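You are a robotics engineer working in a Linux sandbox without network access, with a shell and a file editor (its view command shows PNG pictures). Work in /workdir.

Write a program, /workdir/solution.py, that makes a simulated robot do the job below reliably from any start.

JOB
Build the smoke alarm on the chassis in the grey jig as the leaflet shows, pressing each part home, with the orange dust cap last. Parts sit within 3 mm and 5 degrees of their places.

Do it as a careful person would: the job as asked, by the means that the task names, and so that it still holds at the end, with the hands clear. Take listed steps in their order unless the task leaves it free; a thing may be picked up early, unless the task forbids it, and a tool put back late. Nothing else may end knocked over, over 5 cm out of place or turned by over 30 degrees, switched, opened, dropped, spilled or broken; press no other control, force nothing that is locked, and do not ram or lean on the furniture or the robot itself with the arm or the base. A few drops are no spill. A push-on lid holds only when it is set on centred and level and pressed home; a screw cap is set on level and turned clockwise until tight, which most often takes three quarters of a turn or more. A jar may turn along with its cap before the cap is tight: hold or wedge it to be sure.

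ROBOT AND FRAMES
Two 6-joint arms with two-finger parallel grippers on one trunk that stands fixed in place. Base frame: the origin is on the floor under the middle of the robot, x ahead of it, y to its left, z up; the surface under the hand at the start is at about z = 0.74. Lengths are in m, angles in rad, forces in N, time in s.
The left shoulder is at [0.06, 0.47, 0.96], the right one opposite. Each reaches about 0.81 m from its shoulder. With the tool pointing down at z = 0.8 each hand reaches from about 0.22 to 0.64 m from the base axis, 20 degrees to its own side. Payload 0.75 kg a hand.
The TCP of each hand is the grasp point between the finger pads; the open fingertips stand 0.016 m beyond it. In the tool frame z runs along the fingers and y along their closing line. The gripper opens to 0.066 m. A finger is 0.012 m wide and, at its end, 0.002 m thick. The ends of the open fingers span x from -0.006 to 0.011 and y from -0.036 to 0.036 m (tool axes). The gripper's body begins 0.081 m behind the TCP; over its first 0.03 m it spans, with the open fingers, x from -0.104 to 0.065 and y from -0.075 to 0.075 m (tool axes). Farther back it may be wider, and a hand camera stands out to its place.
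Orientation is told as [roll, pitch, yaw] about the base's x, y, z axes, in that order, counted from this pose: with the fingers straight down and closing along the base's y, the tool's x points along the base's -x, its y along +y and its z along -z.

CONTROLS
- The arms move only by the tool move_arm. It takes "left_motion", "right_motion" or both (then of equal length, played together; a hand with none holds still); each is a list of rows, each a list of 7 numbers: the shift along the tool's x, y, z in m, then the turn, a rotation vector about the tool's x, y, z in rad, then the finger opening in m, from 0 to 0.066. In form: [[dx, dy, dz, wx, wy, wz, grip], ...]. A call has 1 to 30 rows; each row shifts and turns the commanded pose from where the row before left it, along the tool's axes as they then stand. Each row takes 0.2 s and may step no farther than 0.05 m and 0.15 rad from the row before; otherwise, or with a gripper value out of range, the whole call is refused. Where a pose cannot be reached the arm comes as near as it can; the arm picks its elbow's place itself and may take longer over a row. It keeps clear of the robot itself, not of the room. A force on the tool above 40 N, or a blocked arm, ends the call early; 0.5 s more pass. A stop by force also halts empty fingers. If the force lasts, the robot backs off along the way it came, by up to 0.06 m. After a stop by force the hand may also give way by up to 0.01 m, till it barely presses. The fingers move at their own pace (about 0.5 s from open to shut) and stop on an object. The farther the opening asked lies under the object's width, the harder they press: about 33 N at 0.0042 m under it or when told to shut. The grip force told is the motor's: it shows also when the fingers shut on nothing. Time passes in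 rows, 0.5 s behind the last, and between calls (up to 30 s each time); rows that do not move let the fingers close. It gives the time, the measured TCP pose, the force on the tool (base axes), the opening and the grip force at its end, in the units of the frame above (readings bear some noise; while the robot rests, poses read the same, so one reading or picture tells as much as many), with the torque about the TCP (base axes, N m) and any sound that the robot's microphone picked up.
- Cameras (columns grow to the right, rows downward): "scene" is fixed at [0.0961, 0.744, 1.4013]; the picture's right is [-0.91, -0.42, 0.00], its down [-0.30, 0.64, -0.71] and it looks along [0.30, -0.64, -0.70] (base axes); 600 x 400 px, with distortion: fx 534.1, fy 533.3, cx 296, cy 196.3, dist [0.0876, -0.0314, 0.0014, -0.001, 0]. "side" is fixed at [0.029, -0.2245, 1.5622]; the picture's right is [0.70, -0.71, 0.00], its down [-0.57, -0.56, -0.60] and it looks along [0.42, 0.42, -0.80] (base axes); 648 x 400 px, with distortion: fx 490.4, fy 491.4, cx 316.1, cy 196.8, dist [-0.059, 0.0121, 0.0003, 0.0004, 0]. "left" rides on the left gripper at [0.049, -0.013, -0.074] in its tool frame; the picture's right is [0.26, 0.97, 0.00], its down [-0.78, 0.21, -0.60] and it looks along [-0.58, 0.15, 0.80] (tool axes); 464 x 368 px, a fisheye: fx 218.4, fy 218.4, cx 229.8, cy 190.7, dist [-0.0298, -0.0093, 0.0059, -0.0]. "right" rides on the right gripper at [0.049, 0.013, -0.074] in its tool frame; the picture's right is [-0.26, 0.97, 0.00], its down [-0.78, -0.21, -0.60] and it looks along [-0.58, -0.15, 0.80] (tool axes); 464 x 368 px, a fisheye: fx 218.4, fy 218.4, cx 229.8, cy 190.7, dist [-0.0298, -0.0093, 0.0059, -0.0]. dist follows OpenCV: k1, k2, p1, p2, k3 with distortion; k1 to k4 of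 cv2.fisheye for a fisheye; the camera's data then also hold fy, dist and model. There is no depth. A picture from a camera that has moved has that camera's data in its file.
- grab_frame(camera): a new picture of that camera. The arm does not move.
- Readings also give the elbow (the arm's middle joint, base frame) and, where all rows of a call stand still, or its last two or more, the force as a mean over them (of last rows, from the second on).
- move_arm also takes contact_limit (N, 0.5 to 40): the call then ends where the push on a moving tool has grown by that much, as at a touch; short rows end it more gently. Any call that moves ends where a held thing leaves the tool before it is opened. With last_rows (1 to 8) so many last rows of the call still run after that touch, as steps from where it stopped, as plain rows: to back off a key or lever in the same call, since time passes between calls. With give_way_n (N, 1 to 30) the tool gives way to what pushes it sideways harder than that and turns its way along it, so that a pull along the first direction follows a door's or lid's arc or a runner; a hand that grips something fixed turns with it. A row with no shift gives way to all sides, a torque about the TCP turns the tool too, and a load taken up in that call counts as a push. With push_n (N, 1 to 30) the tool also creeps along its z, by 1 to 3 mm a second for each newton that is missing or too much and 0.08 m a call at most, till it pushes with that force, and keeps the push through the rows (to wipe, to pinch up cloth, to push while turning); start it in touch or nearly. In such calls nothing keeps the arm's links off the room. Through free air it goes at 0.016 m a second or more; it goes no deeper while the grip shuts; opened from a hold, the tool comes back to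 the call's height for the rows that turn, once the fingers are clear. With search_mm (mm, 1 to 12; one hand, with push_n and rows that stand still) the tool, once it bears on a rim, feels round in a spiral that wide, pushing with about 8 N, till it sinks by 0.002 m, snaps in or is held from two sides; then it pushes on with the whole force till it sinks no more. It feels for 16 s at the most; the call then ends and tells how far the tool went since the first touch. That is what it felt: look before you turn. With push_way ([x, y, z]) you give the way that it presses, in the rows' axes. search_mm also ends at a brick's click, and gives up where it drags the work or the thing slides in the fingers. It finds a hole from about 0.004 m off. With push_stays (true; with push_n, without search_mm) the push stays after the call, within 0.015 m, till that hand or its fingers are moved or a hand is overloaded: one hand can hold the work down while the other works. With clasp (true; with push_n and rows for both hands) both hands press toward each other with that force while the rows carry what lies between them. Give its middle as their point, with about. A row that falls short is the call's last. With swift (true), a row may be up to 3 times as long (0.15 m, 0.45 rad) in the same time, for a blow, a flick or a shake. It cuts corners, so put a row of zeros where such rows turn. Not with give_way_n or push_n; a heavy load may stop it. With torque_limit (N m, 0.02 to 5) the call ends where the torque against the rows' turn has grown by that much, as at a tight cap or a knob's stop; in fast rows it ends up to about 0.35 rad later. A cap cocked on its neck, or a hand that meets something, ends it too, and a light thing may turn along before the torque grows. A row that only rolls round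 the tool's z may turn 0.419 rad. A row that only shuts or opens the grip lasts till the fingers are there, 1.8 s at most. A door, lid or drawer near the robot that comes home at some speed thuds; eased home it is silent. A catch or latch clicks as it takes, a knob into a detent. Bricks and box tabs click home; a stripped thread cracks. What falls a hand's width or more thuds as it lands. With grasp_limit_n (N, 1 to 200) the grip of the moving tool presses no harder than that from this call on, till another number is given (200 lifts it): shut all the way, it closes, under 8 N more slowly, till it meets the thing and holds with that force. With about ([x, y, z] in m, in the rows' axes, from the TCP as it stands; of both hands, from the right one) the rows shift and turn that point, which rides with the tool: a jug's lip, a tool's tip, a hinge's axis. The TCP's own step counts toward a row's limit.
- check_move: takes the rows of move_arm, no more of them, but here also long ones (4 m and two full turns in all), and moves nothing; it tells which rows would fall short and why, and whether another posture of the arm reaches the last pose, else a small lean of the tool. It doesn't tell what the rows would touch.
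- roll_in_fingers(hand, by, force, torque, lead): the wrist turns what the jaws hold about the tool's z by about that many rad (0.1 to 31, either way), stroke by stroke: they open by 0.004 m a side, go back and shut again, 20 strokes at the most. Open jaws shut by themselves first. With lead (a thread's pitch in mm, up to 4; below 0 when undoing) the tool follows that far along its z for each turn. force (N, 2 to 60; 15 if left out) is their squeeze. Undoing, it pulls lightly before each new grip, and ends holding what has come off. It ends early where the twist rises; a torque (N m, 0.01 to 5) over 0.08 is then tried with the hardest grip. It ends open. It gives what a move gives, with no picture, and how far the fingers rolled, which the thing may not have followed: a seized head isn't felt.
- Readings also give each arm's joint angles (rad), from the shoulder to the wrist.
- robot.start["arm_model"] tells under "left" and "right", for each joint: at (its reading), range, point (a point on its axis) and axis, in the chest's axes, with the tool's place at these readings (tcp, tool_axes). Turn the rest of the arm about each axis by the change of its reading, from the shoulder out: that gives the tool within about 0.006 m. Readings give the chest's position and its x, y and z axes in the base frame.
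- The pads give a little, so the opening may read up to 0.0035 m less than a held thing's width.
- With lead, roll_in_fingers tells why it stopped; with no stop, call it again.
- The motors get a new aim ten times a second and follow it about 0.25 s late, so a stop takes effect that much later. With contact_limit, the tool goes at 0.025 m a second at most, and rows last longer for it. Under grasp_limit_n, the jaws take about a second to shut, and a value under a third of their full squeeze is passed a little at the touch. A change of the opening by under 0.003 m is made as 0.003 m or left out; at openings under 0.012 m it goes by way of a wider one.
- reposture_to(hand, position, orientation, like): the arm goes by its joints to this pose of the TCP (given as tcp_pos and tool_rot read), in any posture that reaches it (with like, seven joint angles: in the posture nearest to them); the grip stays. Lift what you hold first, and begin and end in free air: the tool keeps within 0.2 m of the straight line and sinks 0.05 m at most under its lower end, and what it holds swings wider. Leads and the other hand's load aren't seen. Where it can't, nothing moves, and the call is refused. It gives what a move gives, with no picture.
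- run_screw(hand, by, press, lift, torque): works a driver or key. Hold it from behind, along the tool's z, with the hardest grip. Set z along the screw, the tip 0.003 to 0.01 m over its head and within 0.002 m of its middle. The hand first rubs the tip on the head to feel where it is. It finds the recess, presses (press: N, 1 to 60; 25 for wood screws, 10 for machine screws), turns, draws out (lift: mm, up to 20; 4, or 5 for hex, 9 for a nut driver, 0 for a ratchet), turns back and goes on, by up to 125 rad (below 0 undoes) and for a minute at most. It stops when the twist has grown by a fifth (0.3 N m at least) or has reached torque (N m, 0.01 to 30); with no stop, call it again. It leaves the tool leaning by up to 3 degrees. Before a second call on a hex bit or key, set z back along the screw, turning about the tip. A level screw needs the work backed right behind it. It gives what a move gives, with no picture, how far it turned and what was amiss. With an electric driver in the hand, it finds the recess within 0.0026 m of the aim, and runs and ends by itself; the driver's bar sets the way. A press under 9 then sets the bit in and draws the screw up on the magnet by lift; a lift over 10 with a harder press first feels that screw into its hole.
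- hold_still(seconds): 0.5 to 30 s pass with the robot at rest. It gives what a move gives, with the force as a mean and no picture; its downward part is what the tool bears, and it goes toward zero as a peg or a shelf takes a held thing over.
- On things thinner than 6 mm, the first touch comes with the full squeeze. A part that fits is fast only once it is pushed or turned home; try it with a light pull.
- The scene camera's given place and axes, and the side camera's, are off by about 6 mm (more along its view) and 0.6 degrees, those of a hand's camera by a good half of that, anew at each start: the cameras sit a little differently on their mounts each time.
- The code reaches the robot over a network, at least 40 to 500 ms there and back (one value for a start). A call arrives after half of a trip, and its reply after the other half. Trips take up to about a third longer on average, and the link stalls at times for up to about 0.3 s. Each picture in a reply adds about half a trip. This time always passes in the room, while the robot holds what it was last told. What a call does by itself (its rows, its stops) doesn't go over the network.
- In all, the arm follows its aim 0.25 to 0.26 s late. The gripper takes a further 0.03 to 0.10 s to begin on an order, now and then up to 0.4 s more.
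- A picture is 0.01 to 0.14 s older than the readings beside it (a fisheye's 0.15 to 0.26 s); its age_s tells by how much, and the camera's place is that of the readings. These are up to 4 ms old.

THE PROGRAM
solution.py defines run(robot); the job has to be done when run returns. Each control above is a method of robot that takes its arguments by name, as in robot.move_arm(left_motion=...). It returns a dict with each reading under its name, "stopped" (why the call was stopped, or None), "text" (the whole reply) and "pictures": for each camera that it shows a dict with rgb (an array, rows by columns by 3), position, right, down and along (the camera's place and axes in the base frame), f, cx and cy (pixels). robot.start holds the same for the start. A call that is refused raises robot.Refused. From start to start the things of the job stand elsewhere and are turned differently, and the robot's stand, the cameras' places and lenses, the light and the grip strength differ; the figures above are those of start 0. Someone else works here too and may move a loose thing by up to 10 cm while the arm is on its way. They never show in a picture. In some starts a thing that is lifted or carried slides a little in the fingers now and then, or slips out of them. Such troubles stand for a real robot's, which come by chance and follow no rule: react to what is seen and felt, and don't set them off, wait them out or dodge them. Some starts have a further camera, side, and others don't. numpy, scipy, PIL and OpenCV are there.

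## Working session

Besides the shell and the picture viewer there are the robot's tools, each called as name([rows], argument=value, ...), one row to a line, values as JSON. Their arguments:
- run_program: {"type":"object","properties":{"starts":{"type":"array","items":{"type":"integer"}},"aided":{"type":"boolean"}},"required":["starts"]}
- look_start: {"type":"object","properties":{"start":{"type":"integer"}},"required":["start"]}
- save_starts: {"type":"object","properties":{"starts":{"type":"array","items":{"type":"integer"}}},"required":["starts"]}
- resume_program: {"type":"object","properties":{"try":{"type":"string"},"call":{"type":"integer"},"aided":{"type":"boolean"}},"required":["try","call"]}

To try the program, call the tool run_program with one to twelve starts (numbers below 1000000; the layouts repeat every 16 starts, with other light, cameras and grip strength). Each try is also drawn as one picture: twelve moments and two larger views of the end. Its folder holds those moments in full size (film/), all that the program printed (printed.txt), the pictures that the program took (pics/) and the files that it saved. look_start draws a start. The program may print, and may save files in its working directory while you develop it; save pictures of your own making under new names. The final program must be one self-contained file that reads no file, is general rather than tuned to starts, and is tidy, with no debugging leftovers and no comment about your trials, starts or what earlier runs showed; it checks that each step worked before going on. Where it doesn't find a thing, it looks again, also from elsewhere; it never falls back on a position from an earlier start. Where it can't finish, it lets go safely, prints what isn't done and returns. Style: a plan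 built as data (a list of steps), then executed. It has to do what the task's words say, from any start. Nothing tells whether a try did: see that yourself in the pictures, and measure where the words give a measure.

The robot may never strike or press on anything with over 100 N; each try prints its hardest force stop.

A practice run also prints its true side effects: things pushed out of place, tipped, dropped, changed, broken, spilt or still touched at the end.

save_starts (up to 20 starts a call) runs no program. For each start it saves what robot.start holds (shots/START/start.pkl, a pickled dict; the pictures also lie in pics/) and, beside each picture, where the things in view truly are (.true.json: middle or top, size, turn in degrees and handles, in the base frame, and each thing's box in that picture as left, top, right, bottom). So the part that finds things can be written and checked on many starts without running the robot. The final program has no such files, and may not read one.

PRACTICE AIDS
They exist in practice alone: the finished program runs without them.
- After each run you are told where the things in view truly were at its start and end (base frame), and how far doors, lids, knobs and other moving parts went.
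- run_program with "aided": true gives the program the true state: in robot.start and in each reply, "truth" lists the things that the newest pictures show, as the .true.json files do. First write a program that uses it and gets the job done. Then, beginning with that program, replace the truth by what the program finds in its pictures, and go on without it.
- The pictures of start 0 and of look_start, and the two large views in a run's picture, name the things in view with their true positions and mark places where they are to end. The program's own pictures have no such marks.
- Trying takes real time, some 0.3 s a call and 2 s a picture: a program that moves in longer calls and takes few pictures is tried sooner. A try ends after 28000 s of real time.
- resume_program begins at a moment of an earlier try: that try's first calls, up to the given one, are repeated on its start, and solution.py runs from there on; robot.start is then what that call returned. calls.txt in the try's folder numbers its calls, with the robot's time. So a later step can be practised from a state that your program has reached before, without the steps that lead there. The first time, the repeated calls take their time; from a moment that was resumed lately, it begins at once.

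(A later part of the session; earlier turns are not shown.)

```bash
cd /workdir && cat src/c_models.py src/d_world.py
```

```text
from b_vision import *  # dev

# ---------------------------------------------------------------- the things of the job, in mm

WHITE, GREY, DARK, BLACK = (175, 172, 182), (66, 68, 72), (48, 50, 54), (30, 31, 35)
RED, ORANGE, YELLOW, BRASS = (145, 28, 28), (200, 85, 25), (175, 140, 30), (165, 125, 30)
GREEN, BLUE, STEEL = (32, 82, 52), (35, 70, 155), (170, 170, 170)
WOOD, PINK = (165, 148, 108), (170, 122, 140)


def prism(outline, z0, z1, colour):
    return Convex([(x, y, z) for x, y in outline for z in (z0, z1)], colour)


def block(x, y, width, depth, z0, z1, colour):
    return prism([(x + i * width / 2, y + j * depth / 2) for i in (-1, 1) for j in (-1, 1)], z0, z1, colour)


def rod(x, y, radius, z0, z1, colour):
    return Lathe([(0, z0), (radius, z0), (radius, z1), (0, z1)], colour, (x, y, 0))


def tube(x, y, inner, outer, z0, z1, colour):
    return Lathe([(inner, z0), (outer, z0), (outer, z1), (inner, z1), (inner, z0)], colour, (x, y, 0))


def chassis_solids():
    return [
        block(0, 0, 124.9, 114.9, 0, 7.8, GREY), block(0, 0, 164, 24.3, 0, 4, GREY),
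        rod(-72.2, 0, 4.3, 4, 6.5, STEEL), rod(72.2, 0, 4.3, 4, 6.5, STEEL),
        Lathe([(50.5, 14.3), (50.5, 17.4), (47, 17.4), (47, 23.8), (44.1, 23.8), (44.1, 17.9), (0, 17.9)], WHITE),
        *[block(x, 0, 4.1, 40, 17, 20.6, WHITE) for x in (-32, 0, 28)],
        *[block(x, 29.75, 5.4, 2.7, 17, 23.7, WHITE) for x in (-21, 15)],
        Lathe([(3.1, 17), (3.1, 24.2), (0.8, 26.9), (0, 26.9)], WHITE, (34.5, 22.4, 0)),
        tube(-19.55, -33.85, 3.4, 5, 17, 29.2, [DARK, DARK, GREY, (22, 22, 24)]),
        tube(19.55, -33.85, 3.4, 5, 17, 29.2, [RED, RED, (165, 40, 38), (65, 10, 10)]),
        *[rod(x, -33.85, 3.4, 17.9, 18.4, BLACK) for x in (-19.55, 19.55)],
        block(0, -48.85, 3.7, 3.7, 14.3, 17.6, RED)]


def board_solids():
    outline = [(-39.5, -17.2), (-39.5, 17), (-31.4, 27.3), (22.1, 27.3), (39.8, 10.1), (39.8, -17.2),
               (31.8, -27.3), (-31.5, -27.3)]
    chips = [(-13.7, 23.3, 5.6, 2.7), (8.1, 23.7, 7.7, 2.5), (-11.7, -23.5, 8.4, 4), (4.1, -23.8, 3.5, 2.8),
             (14, -22.9, 4.6, 4.8)]
    solids = [prism(outline, 0, 1.6, GREEN), tube(0, 0, 17.5, 19.3, 1, 3.2, BLACK),
              tube(30.3, 0, 8.4, 9.5, 1, 5.4, BLACK), block(-30.2, 0, 12, 36.4, 1, 2.7, DARK),
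              block(-30.2, 18.9, 10.4, 0.9, 1, 14.5, RED), block(-30.2, -18.9, 10.4, 0.9, 1, 14.5, STEEL)]
    solids += [block(-30.2 + x, y, 2.2, 3.5, 1, 7.8, BLACK) for x in (-9.8, 9.8) for y in (-10.9, 10.9)]
    solids += [block(*chip, 1, 3.8, DARK) for chip in chips]
    for y, colour in ((-6.74, YELLOW), (6.74, BLUE)):
        for side in (-1, 1):
            solids += [block(side * 6.95, y, 1.6, 11.5, 1, 5.5, colour),
                       block(0, y + side * 5, 12.3, 1.6, 1, 5.5, colour)]
    return solids


def optic_solids(colour):
    return [block(0, 0, 12, 8, 0, 16, colour), Lathe([(2.1, 0), (0, 0)], BLACK, (0, -4.1, 11), rx(np.pi / 2))]


def cover_solids():
    holes = [(-19.7, -33.8, 5.4), (19.5, -33.8, 4)]
    return [
        Lathe([(50.5, 0), (50.5, 24.6), (48.7, 27.7), (23.8, 29.7)], WHITE, holes=holes),
        Lathe([(23.8, 29.7), (23.8, 47.4), (21.7, 49), (0, 49)], WHITE),
        block(0, 0, 33.9, 18.8, 48, 49.1, (130, 45, 48)), block(0, -50.1, 3.8, 1.2, 0.7, 19.8, RED),
        *[block(0, y, 22.8, 4.5, 48, 49.15, (165, 100, 105)) for y in (-3.4, 3.4)],
        *[Lathe([(r, 28), (r, 26.5), (r, 15), (0, 15)], [WHITE, BLACK, BLACK], (x, y, 0)) for x, y, r in holes],
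        *[Lathe([(r + 0.6, 29.8), (r - 0.6, 29.8)], BLACK, arc=14 * DEG) for r in (32.9, 36.3, 39.8)]]


def holder_solids():
    shaded = (120, 80, 92)
    solids = [block(0, 0, 124, 236, 0, 6, PINK)]
    solids += [block(x, y, 2.5, 3.5, 6, 15, shaded) for x in (21, 41) for y in (18, 39)]
    for x in (-31, 31):
        solids += [tube(x, -30.5, 3.5, 5.7, 6, 13.8, [shaded, shaded, PINK, DARK]), rod(x, -30.5, 3.5, 6, 6.2, DARK)]
        solids += [block(x + i * 7.7, -87, 2, 13.4, 6, 11, shaded) for i in (-1, 1)]
        solids += [block(x, -87 + i * 5.7, 17.4, 2, 6, 11, shaded) for i in (-1, 1)]
    return solids


def cup_solids(radius, inner, height, colours):
    """A round part that is open at the bottom."""
    return [Lathe([(0, height - 2), (inner, height - 2), (inner, 0), (radius, 0), (radius, height), (0, height)],
                  colours)]


def finger_solids(gap):
    """Both fingers in the hand's frame, whose origin lies between the very tips."""
    pieces = [[(-5, 0, 2), (5, 0, 2), (16.4, -54.1, 18.8), (7.2, -59.4, 20.4), (0, -14.9, 6.6)],
              [(-5, 0, 2), (0, 0, 2), (0.5, -14.9, 6.6), (-24.7, -72.9, 24.7), (-29.7, -70.8, 24)],
              [(16.4, -54.1, 18.8), (24.4, -63.7, 19.8), (24.7, -71, 18.5), (19.9, -76.5, 18.5), (18, -67, 18.5),
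               (7.2, -59.4, 18.8)],
              [(-23.7, -72.9, 18.5), (16.8, -72.9, 18.5), (-23.7, -96, 18.5), (16.8, -96, 18.5)]]
    inner = gap / MM / 2 + 0.2
    return [Convex([(x, side * (inner - 0.096 * z + out), z) for x, z, thick in piece for out in (0, thick)],
                   (30, 29, 29)) for piece in pieces for side in (-1, 1)]


STANDING, ON_HEAD, ON_BACK, ON_FACE, ON_LEFT, ON_RIGHT = (
    np.array(down, float) for down in ((0, 0, -1), (0, 0, 1), (0, 1, 0), (0, -1, 0), (-1, 0, 0), (1, 0, 0)))
ROUND_RESTS = STANDING, ON_BACK, ON_HEAD
BOX_RESTS = ON_BACK, STANDING, ON_FACE, ON_LEFT, ON_RIGHT, ON_HEAD


@dataclass
class Pinch:
    """A way to close on a part: along which of its axes, on what width and about which point."""
    axis: int
    width: float
    point: tuple

    def __post_init__(self):
        self.width, self.point = self.width * MM, np.array(self.point) * MM
        self.opening = min(self.width + 16 * MM, OPEN)


@dataclass(eq=False)
class Kind:
    """A sort of part: how it looks and rests, and where the fingers take it."""
    name: str
    solids: list
    rests: tuple = (STANDING,)
    pinches: tuple = ()
    round: bool = False

    def __post_init__(self):
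        self.points = points_of(self.solids)
        self.middle = (self.points.min(0) + self.points.max(0)) / 2
        self.radius = norm(self.points - self.middle).max()

    def resting(self, down, yaw, place=(0, 0), support=TABLE):
        """The pose with that side down on a level support."""
        R = rz(yaw) @ swing(down, -UP)
        height = ((self.points - self.middle) @ down).max()
        return frame(R, np.r_[place[:2], support + height] - R @ self.middle)

    def alike(self, pose):
        """The poses that are all one to the part."""
        return pose @ frame(rz(np.arange(0, 360, 7.5 if self.round else 360) * DEG))

    def ways_to_rest(self, place=(0, 0), support=TABLE, step=30):
        yaws = np.arange(0, 360, 15 if self.radius > 0.04 else step) * DEG
        return [self.resting(down, yaw, place, support) for down in self.rests
                for yaw in (yaws[:1] if self.round and down[2] else yaws)]


OPTIC_PINCHES = Pinch(0, 12, (0, -0.8, 10)), Pinch(1, 8, (0, 0, 10.5)), Pinch(2, 16, (0, -0.8, 8))
CHASSIS = Kind("chassis", chassis_solids())
HOLDER = Kind("parts holder", holder_solids())
REST = Kind("board rest", [block(0, 0, 100, 40, 0, 4, PINK)] + [block(x, 0, 8, 40, 4, 14, PINK) for x in (-26, 26)])
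BOARD = Kind("circuit board", board_solids(), pinches=(Pinch(1, 38.7, (-30.2, 0, 8)),))
SENSOR = Kind("yellow sensor", optic_solids(YELLOW), BOX_RESTS, OPTIC_PINCHES)
EMITTER = Kind("blue emitter", optic_solids(BLUE), BOX_RESTS, OPTIC_PINCHES)
CELL = Kind("cell", [Lathe([(0, -16.6), (8, -16.6), (8, 8.3), (8, 15.9), (2.3, 15.9), (2.3, 17), (0, 17)],
                           [(190, 190, 192)] * 2 + [RED] * 2 + [STEEL] * 2)],
            (ON_BACK, STANDING), (Pinch(1, 16, (0, 0, 0)), Pinch(2, 33.6, (0, 0, 0.2))), round=True)
HORN = Kind("horn", [Lathe([(0, 0), (8, 0), (8, 14), (2, 14), (0, 14)], [BRASS] * 3 + [BLACK])],
            ROUND_RESTS, (Pinch(1, 16, (0, 0, 8.5)), Pinch(2, 14, (0, 0, 7))), round=True)
CHAMBER = Kind("smoke chamber", cup_solids(17, 15.5, 25.7, [(15, 15, 16)] * 2 + [BLACK, (20, 20, 22), (40, 41, 46)]),
               ROUND_RESTS, (Pinch(1, 34, (0, 0, 16)),), round=True)
SCREEN = Kind("insect screen", [tube(0, 0, 17.5, 19, 0, 19, [(135,) * 3, 0.95, (135,) * 3, 0.8])],
              (STANDING, ON_BACK), (Pinch(1, 38, (0, 0, 13)),), round=True)
PIPE = Kind("light pipe", [rod(0, 0, 2.9, 0, 31, (165, 30, 28))],
            (STANDING, ON_BACK), (Pinch(1, 5.8, (0, 0, 21)),), round=True)
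PLUNGER = Kind("test plunger", [Lathe([(0, 0), (3, 0), (3, 12.4), (4.5, 12.4), (4.5, 32), (0, 32)], GREY)],
               ROUND_RESTS, (Pinch(1, 9, (0, 0, 22)),), round=True)
COVER = Kind("cover", cover_solids(), pinches=(Pinch(1, 47.6, (0, 0, 39)),))
CAP = Kind("dust cap", cup_solids(27, 24.5, 20.8, ORANGE), ROUND_RESTS, (Pinch(1, 54, (0, 0, 11)),), round=True)
from c_models import *  # dev

# ---------------------------------------------------------------- what is known, and how well


class Belief:
    """One Kalman filter over the errors of the arms and the poses of the things."""

    def __init__(self):
        self.covariance = np.zeros((0, 0))
        self.members = []

    def join(self, member, covariance):
        n, m = len(self.covariance), len(covariance)
        self.covariance = np.pad(self.covariance, (0, m))
        member.slot = slice(n, n + m)
        self.members.append(member)
        self.reset(member, covariance)

    def reset(self, member, covariance):
        self.covariance[member.slot], self.covariance[:, member.slot] = 0, 0
        self.covariance[member.slot, member.slot] = covariance

    def widen(self, member, covariance):
        self.covariance[member.slot, member.slot] += covariance

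    def rows(self, *blocks):
        """A measurement's Jacobian from pairs of a member and its block."""
        J = np.zeros((6, len(self.covariance)))
        for member, part in blocks:
            J[:, member.slot] += part
        return J

    def doubt(self, J):
        return J @ self.covariance @ J.T

    def surprise(self, J, information, pull):
        """The squared distance, in deviations, of a measurement from what was expected."""
        residual = np.linalg.lstsq(information, pull, rcond=1e-9)[0]
        return residual @ np.linalg.solve(np.eye(6) + information @ self.doubt(J), pull)

    def update(self, J, information, pull):
        """Takes in a measurement given as its information and that times its residual."""
        gain = self.covariance @ J.T @ np.linalg.inv(np.eye(6) + information @ self.doubt(J))
        change = gain @ pull
        self.covariance = self.covariance - gain @ information @ J @ self.covariance
        self.covariance = (self.covariance + self.covariance.T) / 2
        for member in self.members:
            member.correct(change[member.slot])


class Thing:
    """A rigid thing. Its pose is in the base frame, or in the camera's frame of the hand that holds it."""

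    def __init__(self, belief, kind):
        self.belief, self.kind, self.name = belief, kind, kind.name
        self.solids = kind.solids
        self.pose = self.holder = None
        self.fitted = self.identified = False
        belief.join(self, spread(0.1, 30))

    @property
    def middle(self):
        return apply(self.pose, self.kind.middle)

    def put(self, pose, covariance, holder=None):
        self.pose, self.holder = pose, holder
        self.belief.reset(self, covariance)

    def correct(self, change):
        if self.pose is not None:
            self.pose = moved(self.pose, change, self.middle)

    def tie(self, carrier, pose, covariance):
        """Takes the thing as fixed to its carrier, at about that pose."""
        self.put(pose, spread(0.1, 30))
        lever = jacobian(lambda step: moved(carrier.pose, step, carrier.middle), np.zeros(6), self.middle)
        self.belief.update(self.belief.rows((self, np.eye(6)), (carrier, -lever)), np.linalg.inv(covariance), np.zeros(6))

    def world_pose(self):
        return self.holder.camera() @ self.pose if self.holder else self.pose

    def nearest_rest(self):
        """The nearest way of resting: the side that is down, and the rotation that lays it level."""
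        R = self.pose[:3, :3]
        if self.kind.round:
            below = R.T @ -UP
            R = R @ rz(np.arctan2(-below[0], below[1]))
        down = min(self.kind.rests, key=lambda side: (R @ side)[2])
        return down, swing(R @ down, -UP)

    def rest_on(self, supports, limit=14):
        """Takes the thing as lying level on one of the supports, if what was seen allows it."""
        down, level = self.nearest_rest()
        height = ((self.kind.points - self.kind.middle) @ down).max()
        J, information = self.belief.rows((self, np.eye(6))), np.diag([0, 0, 0.3 * MM, 0.4 * DEG, 0.4 * DEG, 0])
        information[information > 0] **= -2
        pulls = [information @ np.r_[0, 0, z + height - self.middle[2], logm(level)] for z in supports]
        pull = min(pulls, key=lambda pull: self.belief.surprise(J, information, pull))
        trace("rest", self.name, [self.belief.surprise(J, information, p) for p in pulls], (self.middle[2] - height - TABLE) / MM, logm(level) / DEG)  # dev
        if self.belief.surprise(J, information, pull) > limit:
            return False
        self.belief.update(J, information, pull)
        return True


class View:
    """A picture with its lens and, from a hand's camera, that hand."""
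    lenses = {}

    def __init__(self, picture, hand=None):
        key = picture["f"], picture["cx"], picture["cy"], picture["rgb"].shape
        if key not in View.lenses:
            View.lenses[key] = Lens(picture)
        self.lens, self.rgb, self.hand = View.lenses[key], picture["rgb"], hand
        axes = np.array([picture["right"], picture["down"], picture["along"]]).T
        self.stated = frame(Rotation.from_matrix(axes).as_matrix(), picture["position"])
        if hand:
            self.joints = inverse(hand.side, self.stated @ inv(hand.mount))[0]
            self.fingers = finger_solids(hand.gap)

    @property
    def camera(self):
        return self.hand.camera(self.joints) if self.hand else self.stated

    @property
    def up(self):
        return self.camera[2, :3]

    def sight(self, point):
        return (point - self.camera[:3, 3]) / norm(point - self.camera[:3, 3])

    def sees(self, thing):
        return thing.pose is not None and thing.holder in (None, self.hand)

    def pose_of(self, thing):
        return thing.pose if thing.holder else inv(self.camera) @ thing.pose

    def rows(self, thing):
        """How the thing's pose in this picture depends on what is not known exactly."""
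        if thing.holder:
            return thing.belief.rows((thing, np.eye(6)))
        into_camera = np.kron(np.eye(2), self.camera[:3, :3].T)
        arm = jacobian(lambda errors: self.hand.camera(self.joints, errors), self.hand.errors, thing.middle)
        return thing.belief.rows((thing, into_camera), (self.hand, -into_camera @ arm))

    def matcher(self, thing, pose, others, margin):
        bodies = [(other.solids, self.pose_of(other)) for other in others if other is not thing and self.sees(other)]
        if thing is not self.hand.fingers:
            bodies.append((self.fingers, self.hand.fingers.pose))
        return Matcher(self, thing.solids, thing.kind.middle, pose, bodies, margin, UP if thing.kind.round else None)

    def match(self, thing, others=(), leeway=0):
        """Fits the thing near where it is expected."""
        expected = self.pose_of(thing)
        doubt = thing.belief.doubt(self.rows(thing)) + leeway
        pixels = self.lens.focal[0] / norm(apply(expected, thing.kind.middle)) * np.sqrt(
            np.trace(doubt[:3, :3]) / 2 + np.trace(doubt[3:, 3:]) * thing.kind.radius ** 2 / 4)
        reach = int(min(3 * pixels + 2, 70))
        matcher = self.matcher(thing, expected, others, 12 + reach)
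        if not matcher.visible:
            return Fit(expected)
        start = matcher.slide(expected, reach)[0] if pixels > 5 and not thing.holder else expected
        levels = [COARSE] * int(pixels > 3) + [MEDIUM, FINE]
        covariance = 4 * doubt + spread(0.5 * MM, 0.5)
        fit = matcher.align(start, expected, covariance, levels)
        fit.pull = (fit.information + np.linalg.inv(covariance)) @ step_to(
            fit.pose, expected, apply(expected, thing.kind.middle))
        trace_fit(self, thing, matcher, fit, expected, pixels)  # dev
        return fit

    def evidence(self, thing, fit):
        """A fit as a measurement, trusted no more than the thing's size in the picture warrants."""
        sight = apply(fit.pose, thing.kind.middle)
        distance = norm(sight)
        size = self.lens.focal[0] * thing.kind.radius / distance
        floor = spread(0.0012 * distance, (0.45 / size + 0.002) / DEG)
        floor[:3, :3] += np.outer(sight, sight) * (0.25 / size + 0.003) ** 2
        floor[3:, 3:] += (np.eye(3) - np.outer(sight, sight) / distance ** 2) * (35 / size ** 2) ** 2
        soften = np.linalg.inv(np.eye(6) + fit.information @ floor * (4 if thing is self.hand.held else 1))
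        return self.rows(thing), soften @ fit.information, soften @ fit.pull

    def surprise(self, thing, fit):
        return thing.belief.surprise(*self.evidence(thing, fit))

    def accept(self, thing, fit):
        thing.belief.update(*self.evidence(thing, fit))

    def observe(self, thing, others=(), least=0.45):
        """Refines the thing's pose from this picture; tells whether it was there."""
        fit = self.match(thing, others)
        if fit.score >= least:
            self.accept(thing, fit)
        return fit.score >= least

    def recognise(self, thing, place, others, reach, support=TABLE):
        """The best fit of the thing about a place, in any way that it can rest."""
        poses = [inv(self.camera) @ pose for pose in thing.kind.ways_to_rest(place, support)]
        pixels = int(min(reach * self.lens.focal[0] / norm(apply(poses[0], thing.kind.middle)), 90))
        matcher = self.matcher(thing, poses[0], others, 25 + pixels)
        tries = [matcher.slide(pose, pixels) for pose in poses] if matcher.visible else []
        fits = [Fit(poses[0])]
        for pose, _ in sorted(tries, key=lambda found: -found[1])[:4]:
            matcher = self.matcher(thing, pose, others, 16)
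            if matcher.visible:
                fits.append(matcher.align(pose, pose, spread(6 * MM, 15), [COARSE, MEDIUM, FINE]))
        trace("  recognise", thing.name, [(f.edges, f.colour) for f in fits[1:]])  # dev
        return max(fits, key=lambda fit: fit.score)

    def adopt(self, thing, fit):
        """Takes a fit as all that is known of the thing."""
        thing.put(self.camera @ fit.pose, spread(40 * MM, 12))
        fit.pull = np.zeros(6)
        self.accept(thing, fit)
```

```bash
cd /workdir && cat src/e_hand.py src/f_planner.py
```

```text
from d_world import *  # dev

# ---------------------------------------------------------------- arms

TIPS = frame(p=(0.0025, 0, 0.016))
STIFFNESS = np.array([43.0, 265, 227, 10, 37, 10])
LIGHT_JOINTS = [0, 3, 4, 5]
ARM_DOUBT = np.r_[[0.04] * 6, [0.002, 0.002, 0.002, 0.004, 0.004, 0.004], [0.006] * 3, [0.003] * 3, [0.004] * 3]
PLAY = slice(6, 12)


class Setback(Exception):
    """Something did not go as planned; the step is taken up again."""


def lead(q, heading):
    """How far the command has to lie from the joints to outweigh gravity, and friction along the heading."""
    elbow = UPPER_ARM @ ry(q[1])[0]
    hand = 0.8 * FOREARM * np.sin(q[1] + q[2]) + 0.06
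    sag = np.array([0, 0.005 + 0.0275 * (elbow + hand), 0.03 * hand, 0, 0, 0])
    return (np.array([4.0, 0, 0, 2.5, 2, 4]) * 1e-3 + 0.7 * sag) * heading - sag


class Hand:
    """One arm with its gripper and camera. Its frame lies between the fingertips.

    The errors are those of the joints' zeros, the joints' play, the base's place and the camera's mount.
    """

    def __init__(self, robot, belief, side):
        self.robot, self.belief, self.side = robot, belief, side
        self.errors = np.zeros(len(ARM_DOUBT))
        belief.join(self, np.diag(ARM_DOUBT ** 2))
        self.grip, self.held, self.pinch, self.snapped = OPEN, None, None, False
        self.stopped = None
        self.read(robot.start)
        self.command = self.joints + lead(self.joints, 0)
        self.mount, self.looks = inv(forward(side, self.joints)) @ View(robot.start["pictures"][side]).stated, 1
        self.fingers = Thing(belief, Kind("fingers", finger_solids(OPEN)))
        self.fingers.put(inv(self.mount) @ TIPS, spread(3 * MM, 0.4), self)
        self.last_seen_at = self.joints

    def read(self, reply):
        R = Rotation.from_euler("xyz", reply[self.side + "_tool_rot"]).as_matrix() @ DOWN
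        self.joints = inverse(self.side, frame(R, reply[self.side + "_tcp_pos"]))[0]
        self.gap = reply[self.side + "_finger_gap"]
        self.snapped |= any(sound in str(reply.get("heard")) for sound in ("snap", "click"))
        self.force = np.array(reply[self.side + "_ft_force"])  # dev

    def correct(self, change):
        self.errors = self.errors + change

    def lens_on_tool(self, errors):
        return self.mount @ frame(expm(errors[18:]), errors[15:18])

    def camera(self, joints=None, errors=None):
        joints = self.joints if joints is None else joints
        errors = self.errors if errors is None else errors
        return shifted(forward(self.side, joints + errors[:6] + errors[PLAY]) @ self.lens_on_tool(errors), errors[12:15])

    def pose(self, joints=None):
        return self.camera(joints) @ self.fingers.pose

    def solve(self, T):
        """The joint readings at which the hand is at T, and the reach that this takes."""
        tool = shifted(T @ inv(self.lens_on_tool(self.errors) @ self.fingers.pose), -self.errors[12:15])
        joints, reach = inverse(self.side, tool, 0.599)
        return joints - self.errors[:6] - self.errors[PLAY], reach

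    def strain(self, T):
        """A cost for the posture at T: infinite out of reach, and high near the limits."""
        q, reach = self.solve(T)
        q = np.moveaxis(q, -1, 0)
        ahead = T[..., 0, 3] - (WRIST_TO_TCP + TIPS[2, 3]) * T[..., 0, 2]
        allowed = ((reach < 0.594) & (reach > 0.24) & (q[1] < 1.15) & (np.abs(q[3]) < 2.0) & (q[4] > 0.2)
                   & (q[4] < 2.1) & (np.abs(q[5]) < 2.9) & (ahead > 0.22))
        cost = (np.maximum(reach - 0.565, 0) / 0.025) ** 2 + (np.maximum(0.33 - reach, 0) / 0.06) ** 2
        cost += (np.maximum(0.5 - q[4], 0) / 0.25) ** 2 + 0.05 * q[5] ** 2 + 0.2 * q[3] ** 2
        return np.where(allowed, cost, np.inf)

    def look(self):
        picture = self.robot.grab_frame(camera=self.side)["pictures"][self.side]
        self.looks += 1
        mount, pivot = inv(forward(self.side, self.joints)) @ View(picture).stated, self.mount[:3, 3]
        self.mount = moved(self.mount, step_to(mount, self.mount, pivot) / self.looks, pivot)
        view = View(picture, self)
        kept = 0.85 * np.exp(-np.abs(view.joints - self.last_seen_at).sum() / 0.7)
        play = np.arange(self.slot.start, self.slot.stop)[PLAY]
        self.errors[PLAY] *= kept
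        self.belief.covariance[play] *= kept
        self.belief.covariance[:, play] *= kept
        self.belief.covariance[play, play] += (1 - kept ** 2) * ARM_DOUBT[PLAY] ** 2
        self.joints = self.last_seen_at = view.joints
        self.fingers.solids = view.fingers
        trace_view(view)  # dev
        return view

    def follow(self, path, still=1, free=True):
        """Plays a path of joint readings. In free air, what a joint is left short of is learnt."""
        commands, at, heading = [self.command], self.joints, np.zeros(6)
        for q in path:
            moving = np.abs(q - at) > 6e-4
            heading, at = np.where(moving, np.sign(q - at), heading), np.where(moving, q, at)
            commands.append(np.where(moving, q + lead(q, heading), commands[-1]))
        before = self.joints
        ran = self.play(commands[1:] + commands[-1:] * still)
        if free and ran:
            share = 1.0 if norm(at - before) > 0.15 else 0.6
            self.command = self.command + share * np.abs(heading) * (self.joints - at)
        trace_move(self, before, path, commands, heading, not ran, free)  # dev
        if free and not ran:
            raise Setback(self.stopped or "a pose was out of reach")

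    def play(self, commands, **options):
        """Sends joint commands as rows; tells whether they all ran."""
        rows = []
        for a, b in zip([self.command] + commands, commands):
            for pieces in itertools.count(1):
                poses = [forward(self.side, q) for q in np.linspace(a, b, pieces + 1)]
                steps = [inv(A) @ B for A, B in zip(poses, poses[1:])]
                steps = np.array([np.r_[step[:3, 3], logm(step[:3, :3])] for step in steps])
                if norm(steps[:, :3]).max() < 0.049 and norm(steps[:, 3:]).max() < 0.148:
                    break
            rows += [[*map(float, step), self.grip] for step in steps]
        for first in range(0, len(rows), 30):
            reply = self.robot.move_arm(**{self.side + "_motion": rows[first:first + 30]}, **options)
            self.read(reply)
            trace_reply(reply)  # dev
            self.stopped = reply["stopped"]
            if reply["stopped"] or "out of reach" in reply["text"]:
                self.command = self.joints + (0 if reply["stopped"] else lead(self.joints, 0))
                return False
        self.command = commands[-1]
        return True

    def line(self, start, goal, stride):
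        """Joint readings that take the tips along a straight line while the wrist turns evenly."""
        a, b = self.pose(start), goal
        end = self.solve(goal)[0]
        count = int(max(norm(b[:3, 3] - a[:3, 3]) / stride, norm(end - start) / 0.135)) + 1
        path = []
        for share in np.arange(1, count + 1) / count:
            q = start + share * (end - start)
            on_line = frame(self.pose(q)[:3, :3], a[:3, 3] + share * (b[:3, 3] - a[:3, 3]))
            bent, reach = self.solve(on_line)
            path.append(bent if 0.25 < reach < 0.598 and np.abs(bent - q).max() < 0.4 else q)
        return path

    def go(self, *poses, stride=0.035, **options):
        path = [self.joints]
        for T in poses:
            path += self.line(path[-1], T, stride)
        if norm(self.pose(path[-2])[:3, 3] - poses[-1][:3, 3]) > 0.008 or norm(path[-1] - path[-2]) > 0.04:
            path[-1:] = [path[-2] + share * (path[-1] - path[-2]) for share in (0.65, 0.92, 1)]
        self.follow(path[1:], **options)

    def nudge(self, goal, point=(0, 0, 0), still=2, free=True):
        """A small move that puts a point of the hand's frame where it is at the goal.

        The sideways part is left to the light joints, since shoulder and elbow stick when they turn back.
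        """
        now, wanted = self.pose(), apply(goal, point)
        pivot = apply(now, point)
        weights = np.diag([1, 1, 0, 0.01, 0.01, 0.05])
        J = jacobian(self.pose, self.joints, pivot)[:, LIGHT_JOINTS]
        change = np.zeros(6)
        change[LIGHT_JOINTS] = np.linalg.lstsq(weights @ J, weights @ step_to(goal, now, pivot), rcond=None)[0]
        R = self.pose(self.joints + change)[:3, :3]
        end = self.solve(frame(R, wanted - R @ point))[0]
        rows = int(abs(wanted[2] - pivot[2]) / (2.5 * MM)) + 1
        path = [self.joints + (end - self.joints) * k / rows + change * (1 - k / rows) for k in range(1, rows + 1)]
        self.follow(path, still, free)

    def steer(self, goal, point=(0, 0, 0), free=True):
        step = step_to(goal, self.pose(), apply(self.pose(), point))
        if norm(step[:2]) > 4 * MM or norm(step[3:5]) > 1.3 * DEG:
            self.go(goal, stride=0.006, still=2, free=free)
        else:
            self.nudge(goal, point, free=free)

    def arrive(self, goal, tolerance):
        for _ in range(3):
            if norm(self.pose()[:3, 3] - goal[:3, 3]) > tolerance:
                self.steer(goal)

    def press(self, force, point=(0, 0, 0)):
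        """Pushes down at a point of the hand's frame by commanding the soft joints past it, and eases off."""
        strain = -force * jacobian(self.pose, self.joints, apply(self.pose(), point))[2] / STIFFNESS
        end = self.joints + lead(self.joints, np.tanh(strain / 0.01)) + strain
        self.play(list(np.linspace(self.command, end, 9)[1:]) + [end] * 2)
        trace("press", force, self.force)  # dev
        rest = self.joints + lead(self.joints, 0)
        self.play(list(np.linspace(self.command, rest, 4)[1:]))

    def set_grip(self, opening, **options):
        self.grip = float(np.clip(opening, 0, OPEN))
        self.play([self.command] * 2, **options)

    def grips(self):
        return max(self.pinch.width - 4.5 * MM, 1.2 * MM) < self.gap < self.pinch.width + 2.5 * MM

    def in_camera(self, covariance):
        axes = np.kron(np.eye(2), self.fingers.pose[:3, :3])
        return axes @ covariance @ axes.T

    def take(self, part):
        """Notes the part as held: the pads have squared it and pushed it to their middle."""
        pose, closing = inv(self.pose()) @ part.pose, np.eye(3)[1]
        across = pose[:3, self.pinch.axis]
        if part.kind.round and self.pinch.axis != 2:
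            across = closing - pose[:3, 2] * pose[1, 2]
        pinched = apply(pose, self.pinch.point)
        pose = moved(pose, np.r_[0, -pinched[1], 0, logm(swing(across * np.sign(across[1]), closing))], pinched)
        part.put(self.fingers.pose @ pose, self.in_camera(spread([MM, 0.4 * MM, MM], [1.5, 3, 1.5])), self)
        self.held = part

    def let_go(self, covariance):
        part, self.held = self.held, None
        part.put(part.world_pose(), covariance)

    def in_hand(self):
        return inv(self.fingers.pose) @ self.held.pose

    def pose_for(self, target):
        """Where the hand has to be for what it holds to be at the target."""
        return target @ inv(self.in_hand())
from e_hand import *  # dev

# ---------------------------------------------------------------- room for the hands, and grasps

AREA = np.array([[0.1, -0.7], [1.0, 0.7]])


def finger_cloud(opening):
    """Points on the outside of the fingers, in the hand's frame."""
    sections = [(0, -5, 5, 2), (-7, -7.5, 6.5, 4.2), (-15, -10.2, 8.2, 6.6), (-25, -13.7, 10.3, 9.8),
                (-38, -18.2, 13, 13.8), (-54, -24, 16.4, 18.8), (-70, -29.7, 24.7, 24)]
    return np.array([(x, side * (opening / MM / 2 - 0.096 * z + out), z) for z, x0, x1, thick in sections
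                     for x in (x0, (x0 + x1) / 2, x1) for out in (0, thick) for side in (-1, 1)]) * MM


BODY_CLOUD = np.array(
    [(x, y, z) for z in (-97, -127) for x in (-106, -65, -22, 20, 62) for y in (-75, -37, 0, 37, 75)]
    + [(x, y, -82) for x in (35, 60) for y in (-25, 25)]
    + [(x, y, z) for z in (-170, -215, -250) for x in (-40, 40) for y in (-40, 40)]) * MM


class Relief:
    """The height of what stands on the table, millimetre by millimetre."""

    def __init__(self, ground, things):
        self.fine = ground.copy()
        for thing in things:
            for solid in thing.kind.solids:
                points = apply(thing.pose, solid.points)
                cells = np.round((points[:, 1::-1] - AREA[0, ::-1]) / MM).astype(np.int32)
                x, y, width, height = cv2.boundingRect(cells)
                patch = self.fine[max(y, 0):y + height, max(x, 0):x + width]
                mask = np.zeros(patch.shape, np.float32)
                if mask.size:
                    cv2.fillConvexPoly(mask, cv2.convexHull(cells) - (max(x, 0), max(y, 0)), points[:, 2].max())
                    np.maximum(patch, mask, out=patch)
        self.grown = {}

    def height(self, points, margin):
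        """The greatest height within the margin, in mm, of each point."""
        if margin not in self.grown:
            kernel = disc(margin) if margin < 8 else np.ones((2 * margin + 1,) * 2, np.uint8)
            self.grown[margin] = cv2.dilate(self.fine, kernel)
        cells = np.clip(((points[..., :2] - AREA[0]) / MM + 0.5).astype(int), 0, np.array(self.fine.shape) - 1)
        return self.grown[margin][cells[..., 0], cells[..., 1]]

    def clearance(self, poses, cloud, margin):
        """How far the cloud stays above everything, for each pose."""
        points = cloud @ np.swapaxes(poses[..., :3, :3], -1, -2) + poses[..., None, :3, 3]
        return (points[..., 2] - self.height(points, margin)).min(-1)


def bare_table():
    return np.full(np.round((AREA[1] - AREA[0]) / MM).astype(int), TABLE, np.float32)


def lean_of(poses):
    return np.arccos(np.clip(-poses[..., 2, 2], -1, 1))


def posture_cost(hand, poses, relief, opening):
    """What it costs to have the hand at each pose; infinite where it cannot be."""
    cost = np.full(poses.shape[:-2], np.inf)
    steep = lean_of(poses) < 58 * DEG
    cost[steep] = hand.strain(poses[steep])
    able = np.isfinite(cost)
    poses, fingers = poses[able], finger_cloud(opening)
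    room = np.where(relief.clearance(poses, BODY_CLOUD, 22) < 4 * MM, np.inf, 0)
    for margin, least, penalty in ((1, 0.4 * MM, 60), (3, 0.4 * MM, 2), (6, 0.4 * MM, 0.7), (1, 2 * MM, 0.5)):
        room += penalty * (relief.clearance(poses, fingers, margin) < least)
    room[(fingers @ poses[:, 2, :3].T + poses[:, 2, 3]).min(0) < TABLE + 0.4 * MM] = np.inf
    sight = np.arccos(-poses[:, 2, :3] @ [-0.5, 0, 0.866])
    cost[able] += room + (lean_of(poses) / (30 * DEG)) ** 2 + (np.maximum(sight - 45 * DEG, 0) / (30 * DEG)) ** 2
    return cost


def fitting_cost(hand, poses, relief, pinch):
    """The same at a seat, where the hand opens little and has to press nearly straight down."""
    return 2 * posture_cost(hand, poses, relief, pinch.width + RELEASE) + np.maximum(lean_of(poses) / DEG - 23, 0)


RELEASE = 8 * MM
REGRASP = 7.0


class Grasps:
    """The hand poses of one pinch in the part's frame. Those of one column are all one to a round part."""

    def __init__(self, kind, pinch):
        self.pinch = pinch
        spins = np.arange(0, 360, 15) if kind is COVER or kind.round and pinch.axis != 2 else np.array([0, 180])
        leans = np.arange(-180, 180, 7.5) if len(kind.rests) > 1 else np.arange(-45, 46, 7.5)
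        spin, lean, depth = np.meshgrid(spins * DEG, leans * DEG, (2.5 * MM, 0.0), indexing="ij")
        R = swing(np.eye(3)[1], np.eye(3)[pinch.axis]) @ rz(spin) @ ry(lean) @ DOWN
        shape = (len(spins), -1) if kind.round and pinch.axis != 2 else (1, -1)
        self.poses = frame(R, pinch.point + depth[..., None] * R[..., 2]).reshape(*shape, 4, 4)
        self.shallow = np.where(depth > 0, 0, 0.5).reshape(shape)

    def taking(self, hands, part_poses, relief):
        """Costs by part pose, hand, row and column."""
        poses = np.array(part_poses)[:, None, None] @ self.poses
        return np.stack([posture_cost(hand, poses, relief, self.pinch.opening) + self.shallow for hand in hands], 1)

    def fitting(self, hands, seat, relief):
        return np.stack([fitting_cost(hand, seat @ self.poses, relief, self.pinch).min(0) for hand in hands])


@dataclass
class Transfer:
    """One pick: which hand takes the part how, and where it goes if that is not yet its seat."""
    hand: Hand
    pinch: Pinch
    grasp: np.ndarray
    stop: np.ndarray = None


def plan_transfer(hands, thing, seat, stops, relief, shunned):
    """The first transfer of the cheapest chain that brings the thing to its seat by way of the stops."""
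    sets = [Grasps(thing.kind, pinch) for pinch in thing.kind.pinches]
    starts = [grasps.taking(hands, [thing.pose], relief)[0] for grasps in sets]
    for (grasps, start), tried in itertools.product(zip(sets, starts), shunned):
        likeness = np.einsum("...ij,ij", (thing.pose @ grasps.poses)[..., :3, :3], tried[:3, :3])
        start += 4 * (likeness > 1 + 2 * np.cos(25 * DEG))
    start = np.concatenate([start.min(1) for start in starts], -1)
    onward = np.concatenate([grasps.fitting(hands, seat, relief) for grasps in sets], -1)
    via = np.full(onward.shape, -1)
    if not (start + onward).min() < REGRASP + 3 and len(stops):
        between = np.array([np.concatenate([grasps.taking(hands, [stop], relief)[0].min(1) for grasps in sets], -1)
                            for stop in stops])
        for _ in range(3):
            through = between + (between + onward).min((1, 2))[:, None, None] + REGRASP
            via = np.where(through.min(0) < onward, through.argmin(0), via)
            onward = np.minimum(through.min(0), onward)
    total = start + onward
    if not np.isfinite(total.min()):
        return None
    hand, column = np.unravel_index(total.argmin(), total.shape)
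    stop = stops[via[hand, column]] if via[hand, column] >= 0 else None
    trace("plan", thing.name, hands[hand].side, "cost", total.min(), start[hand, column], "via", stop is not None and apply(stop, thing.kind.middle) / MM)  # dev
    for grasps, start in zip(sets, starts):
        if column < start.shape[2]:
            return Transfer(hands[hand], grasps.pinch, grasps.poses[start[hand, :, column].argmin(), column], stop)
        column -= start.shape[2]
```

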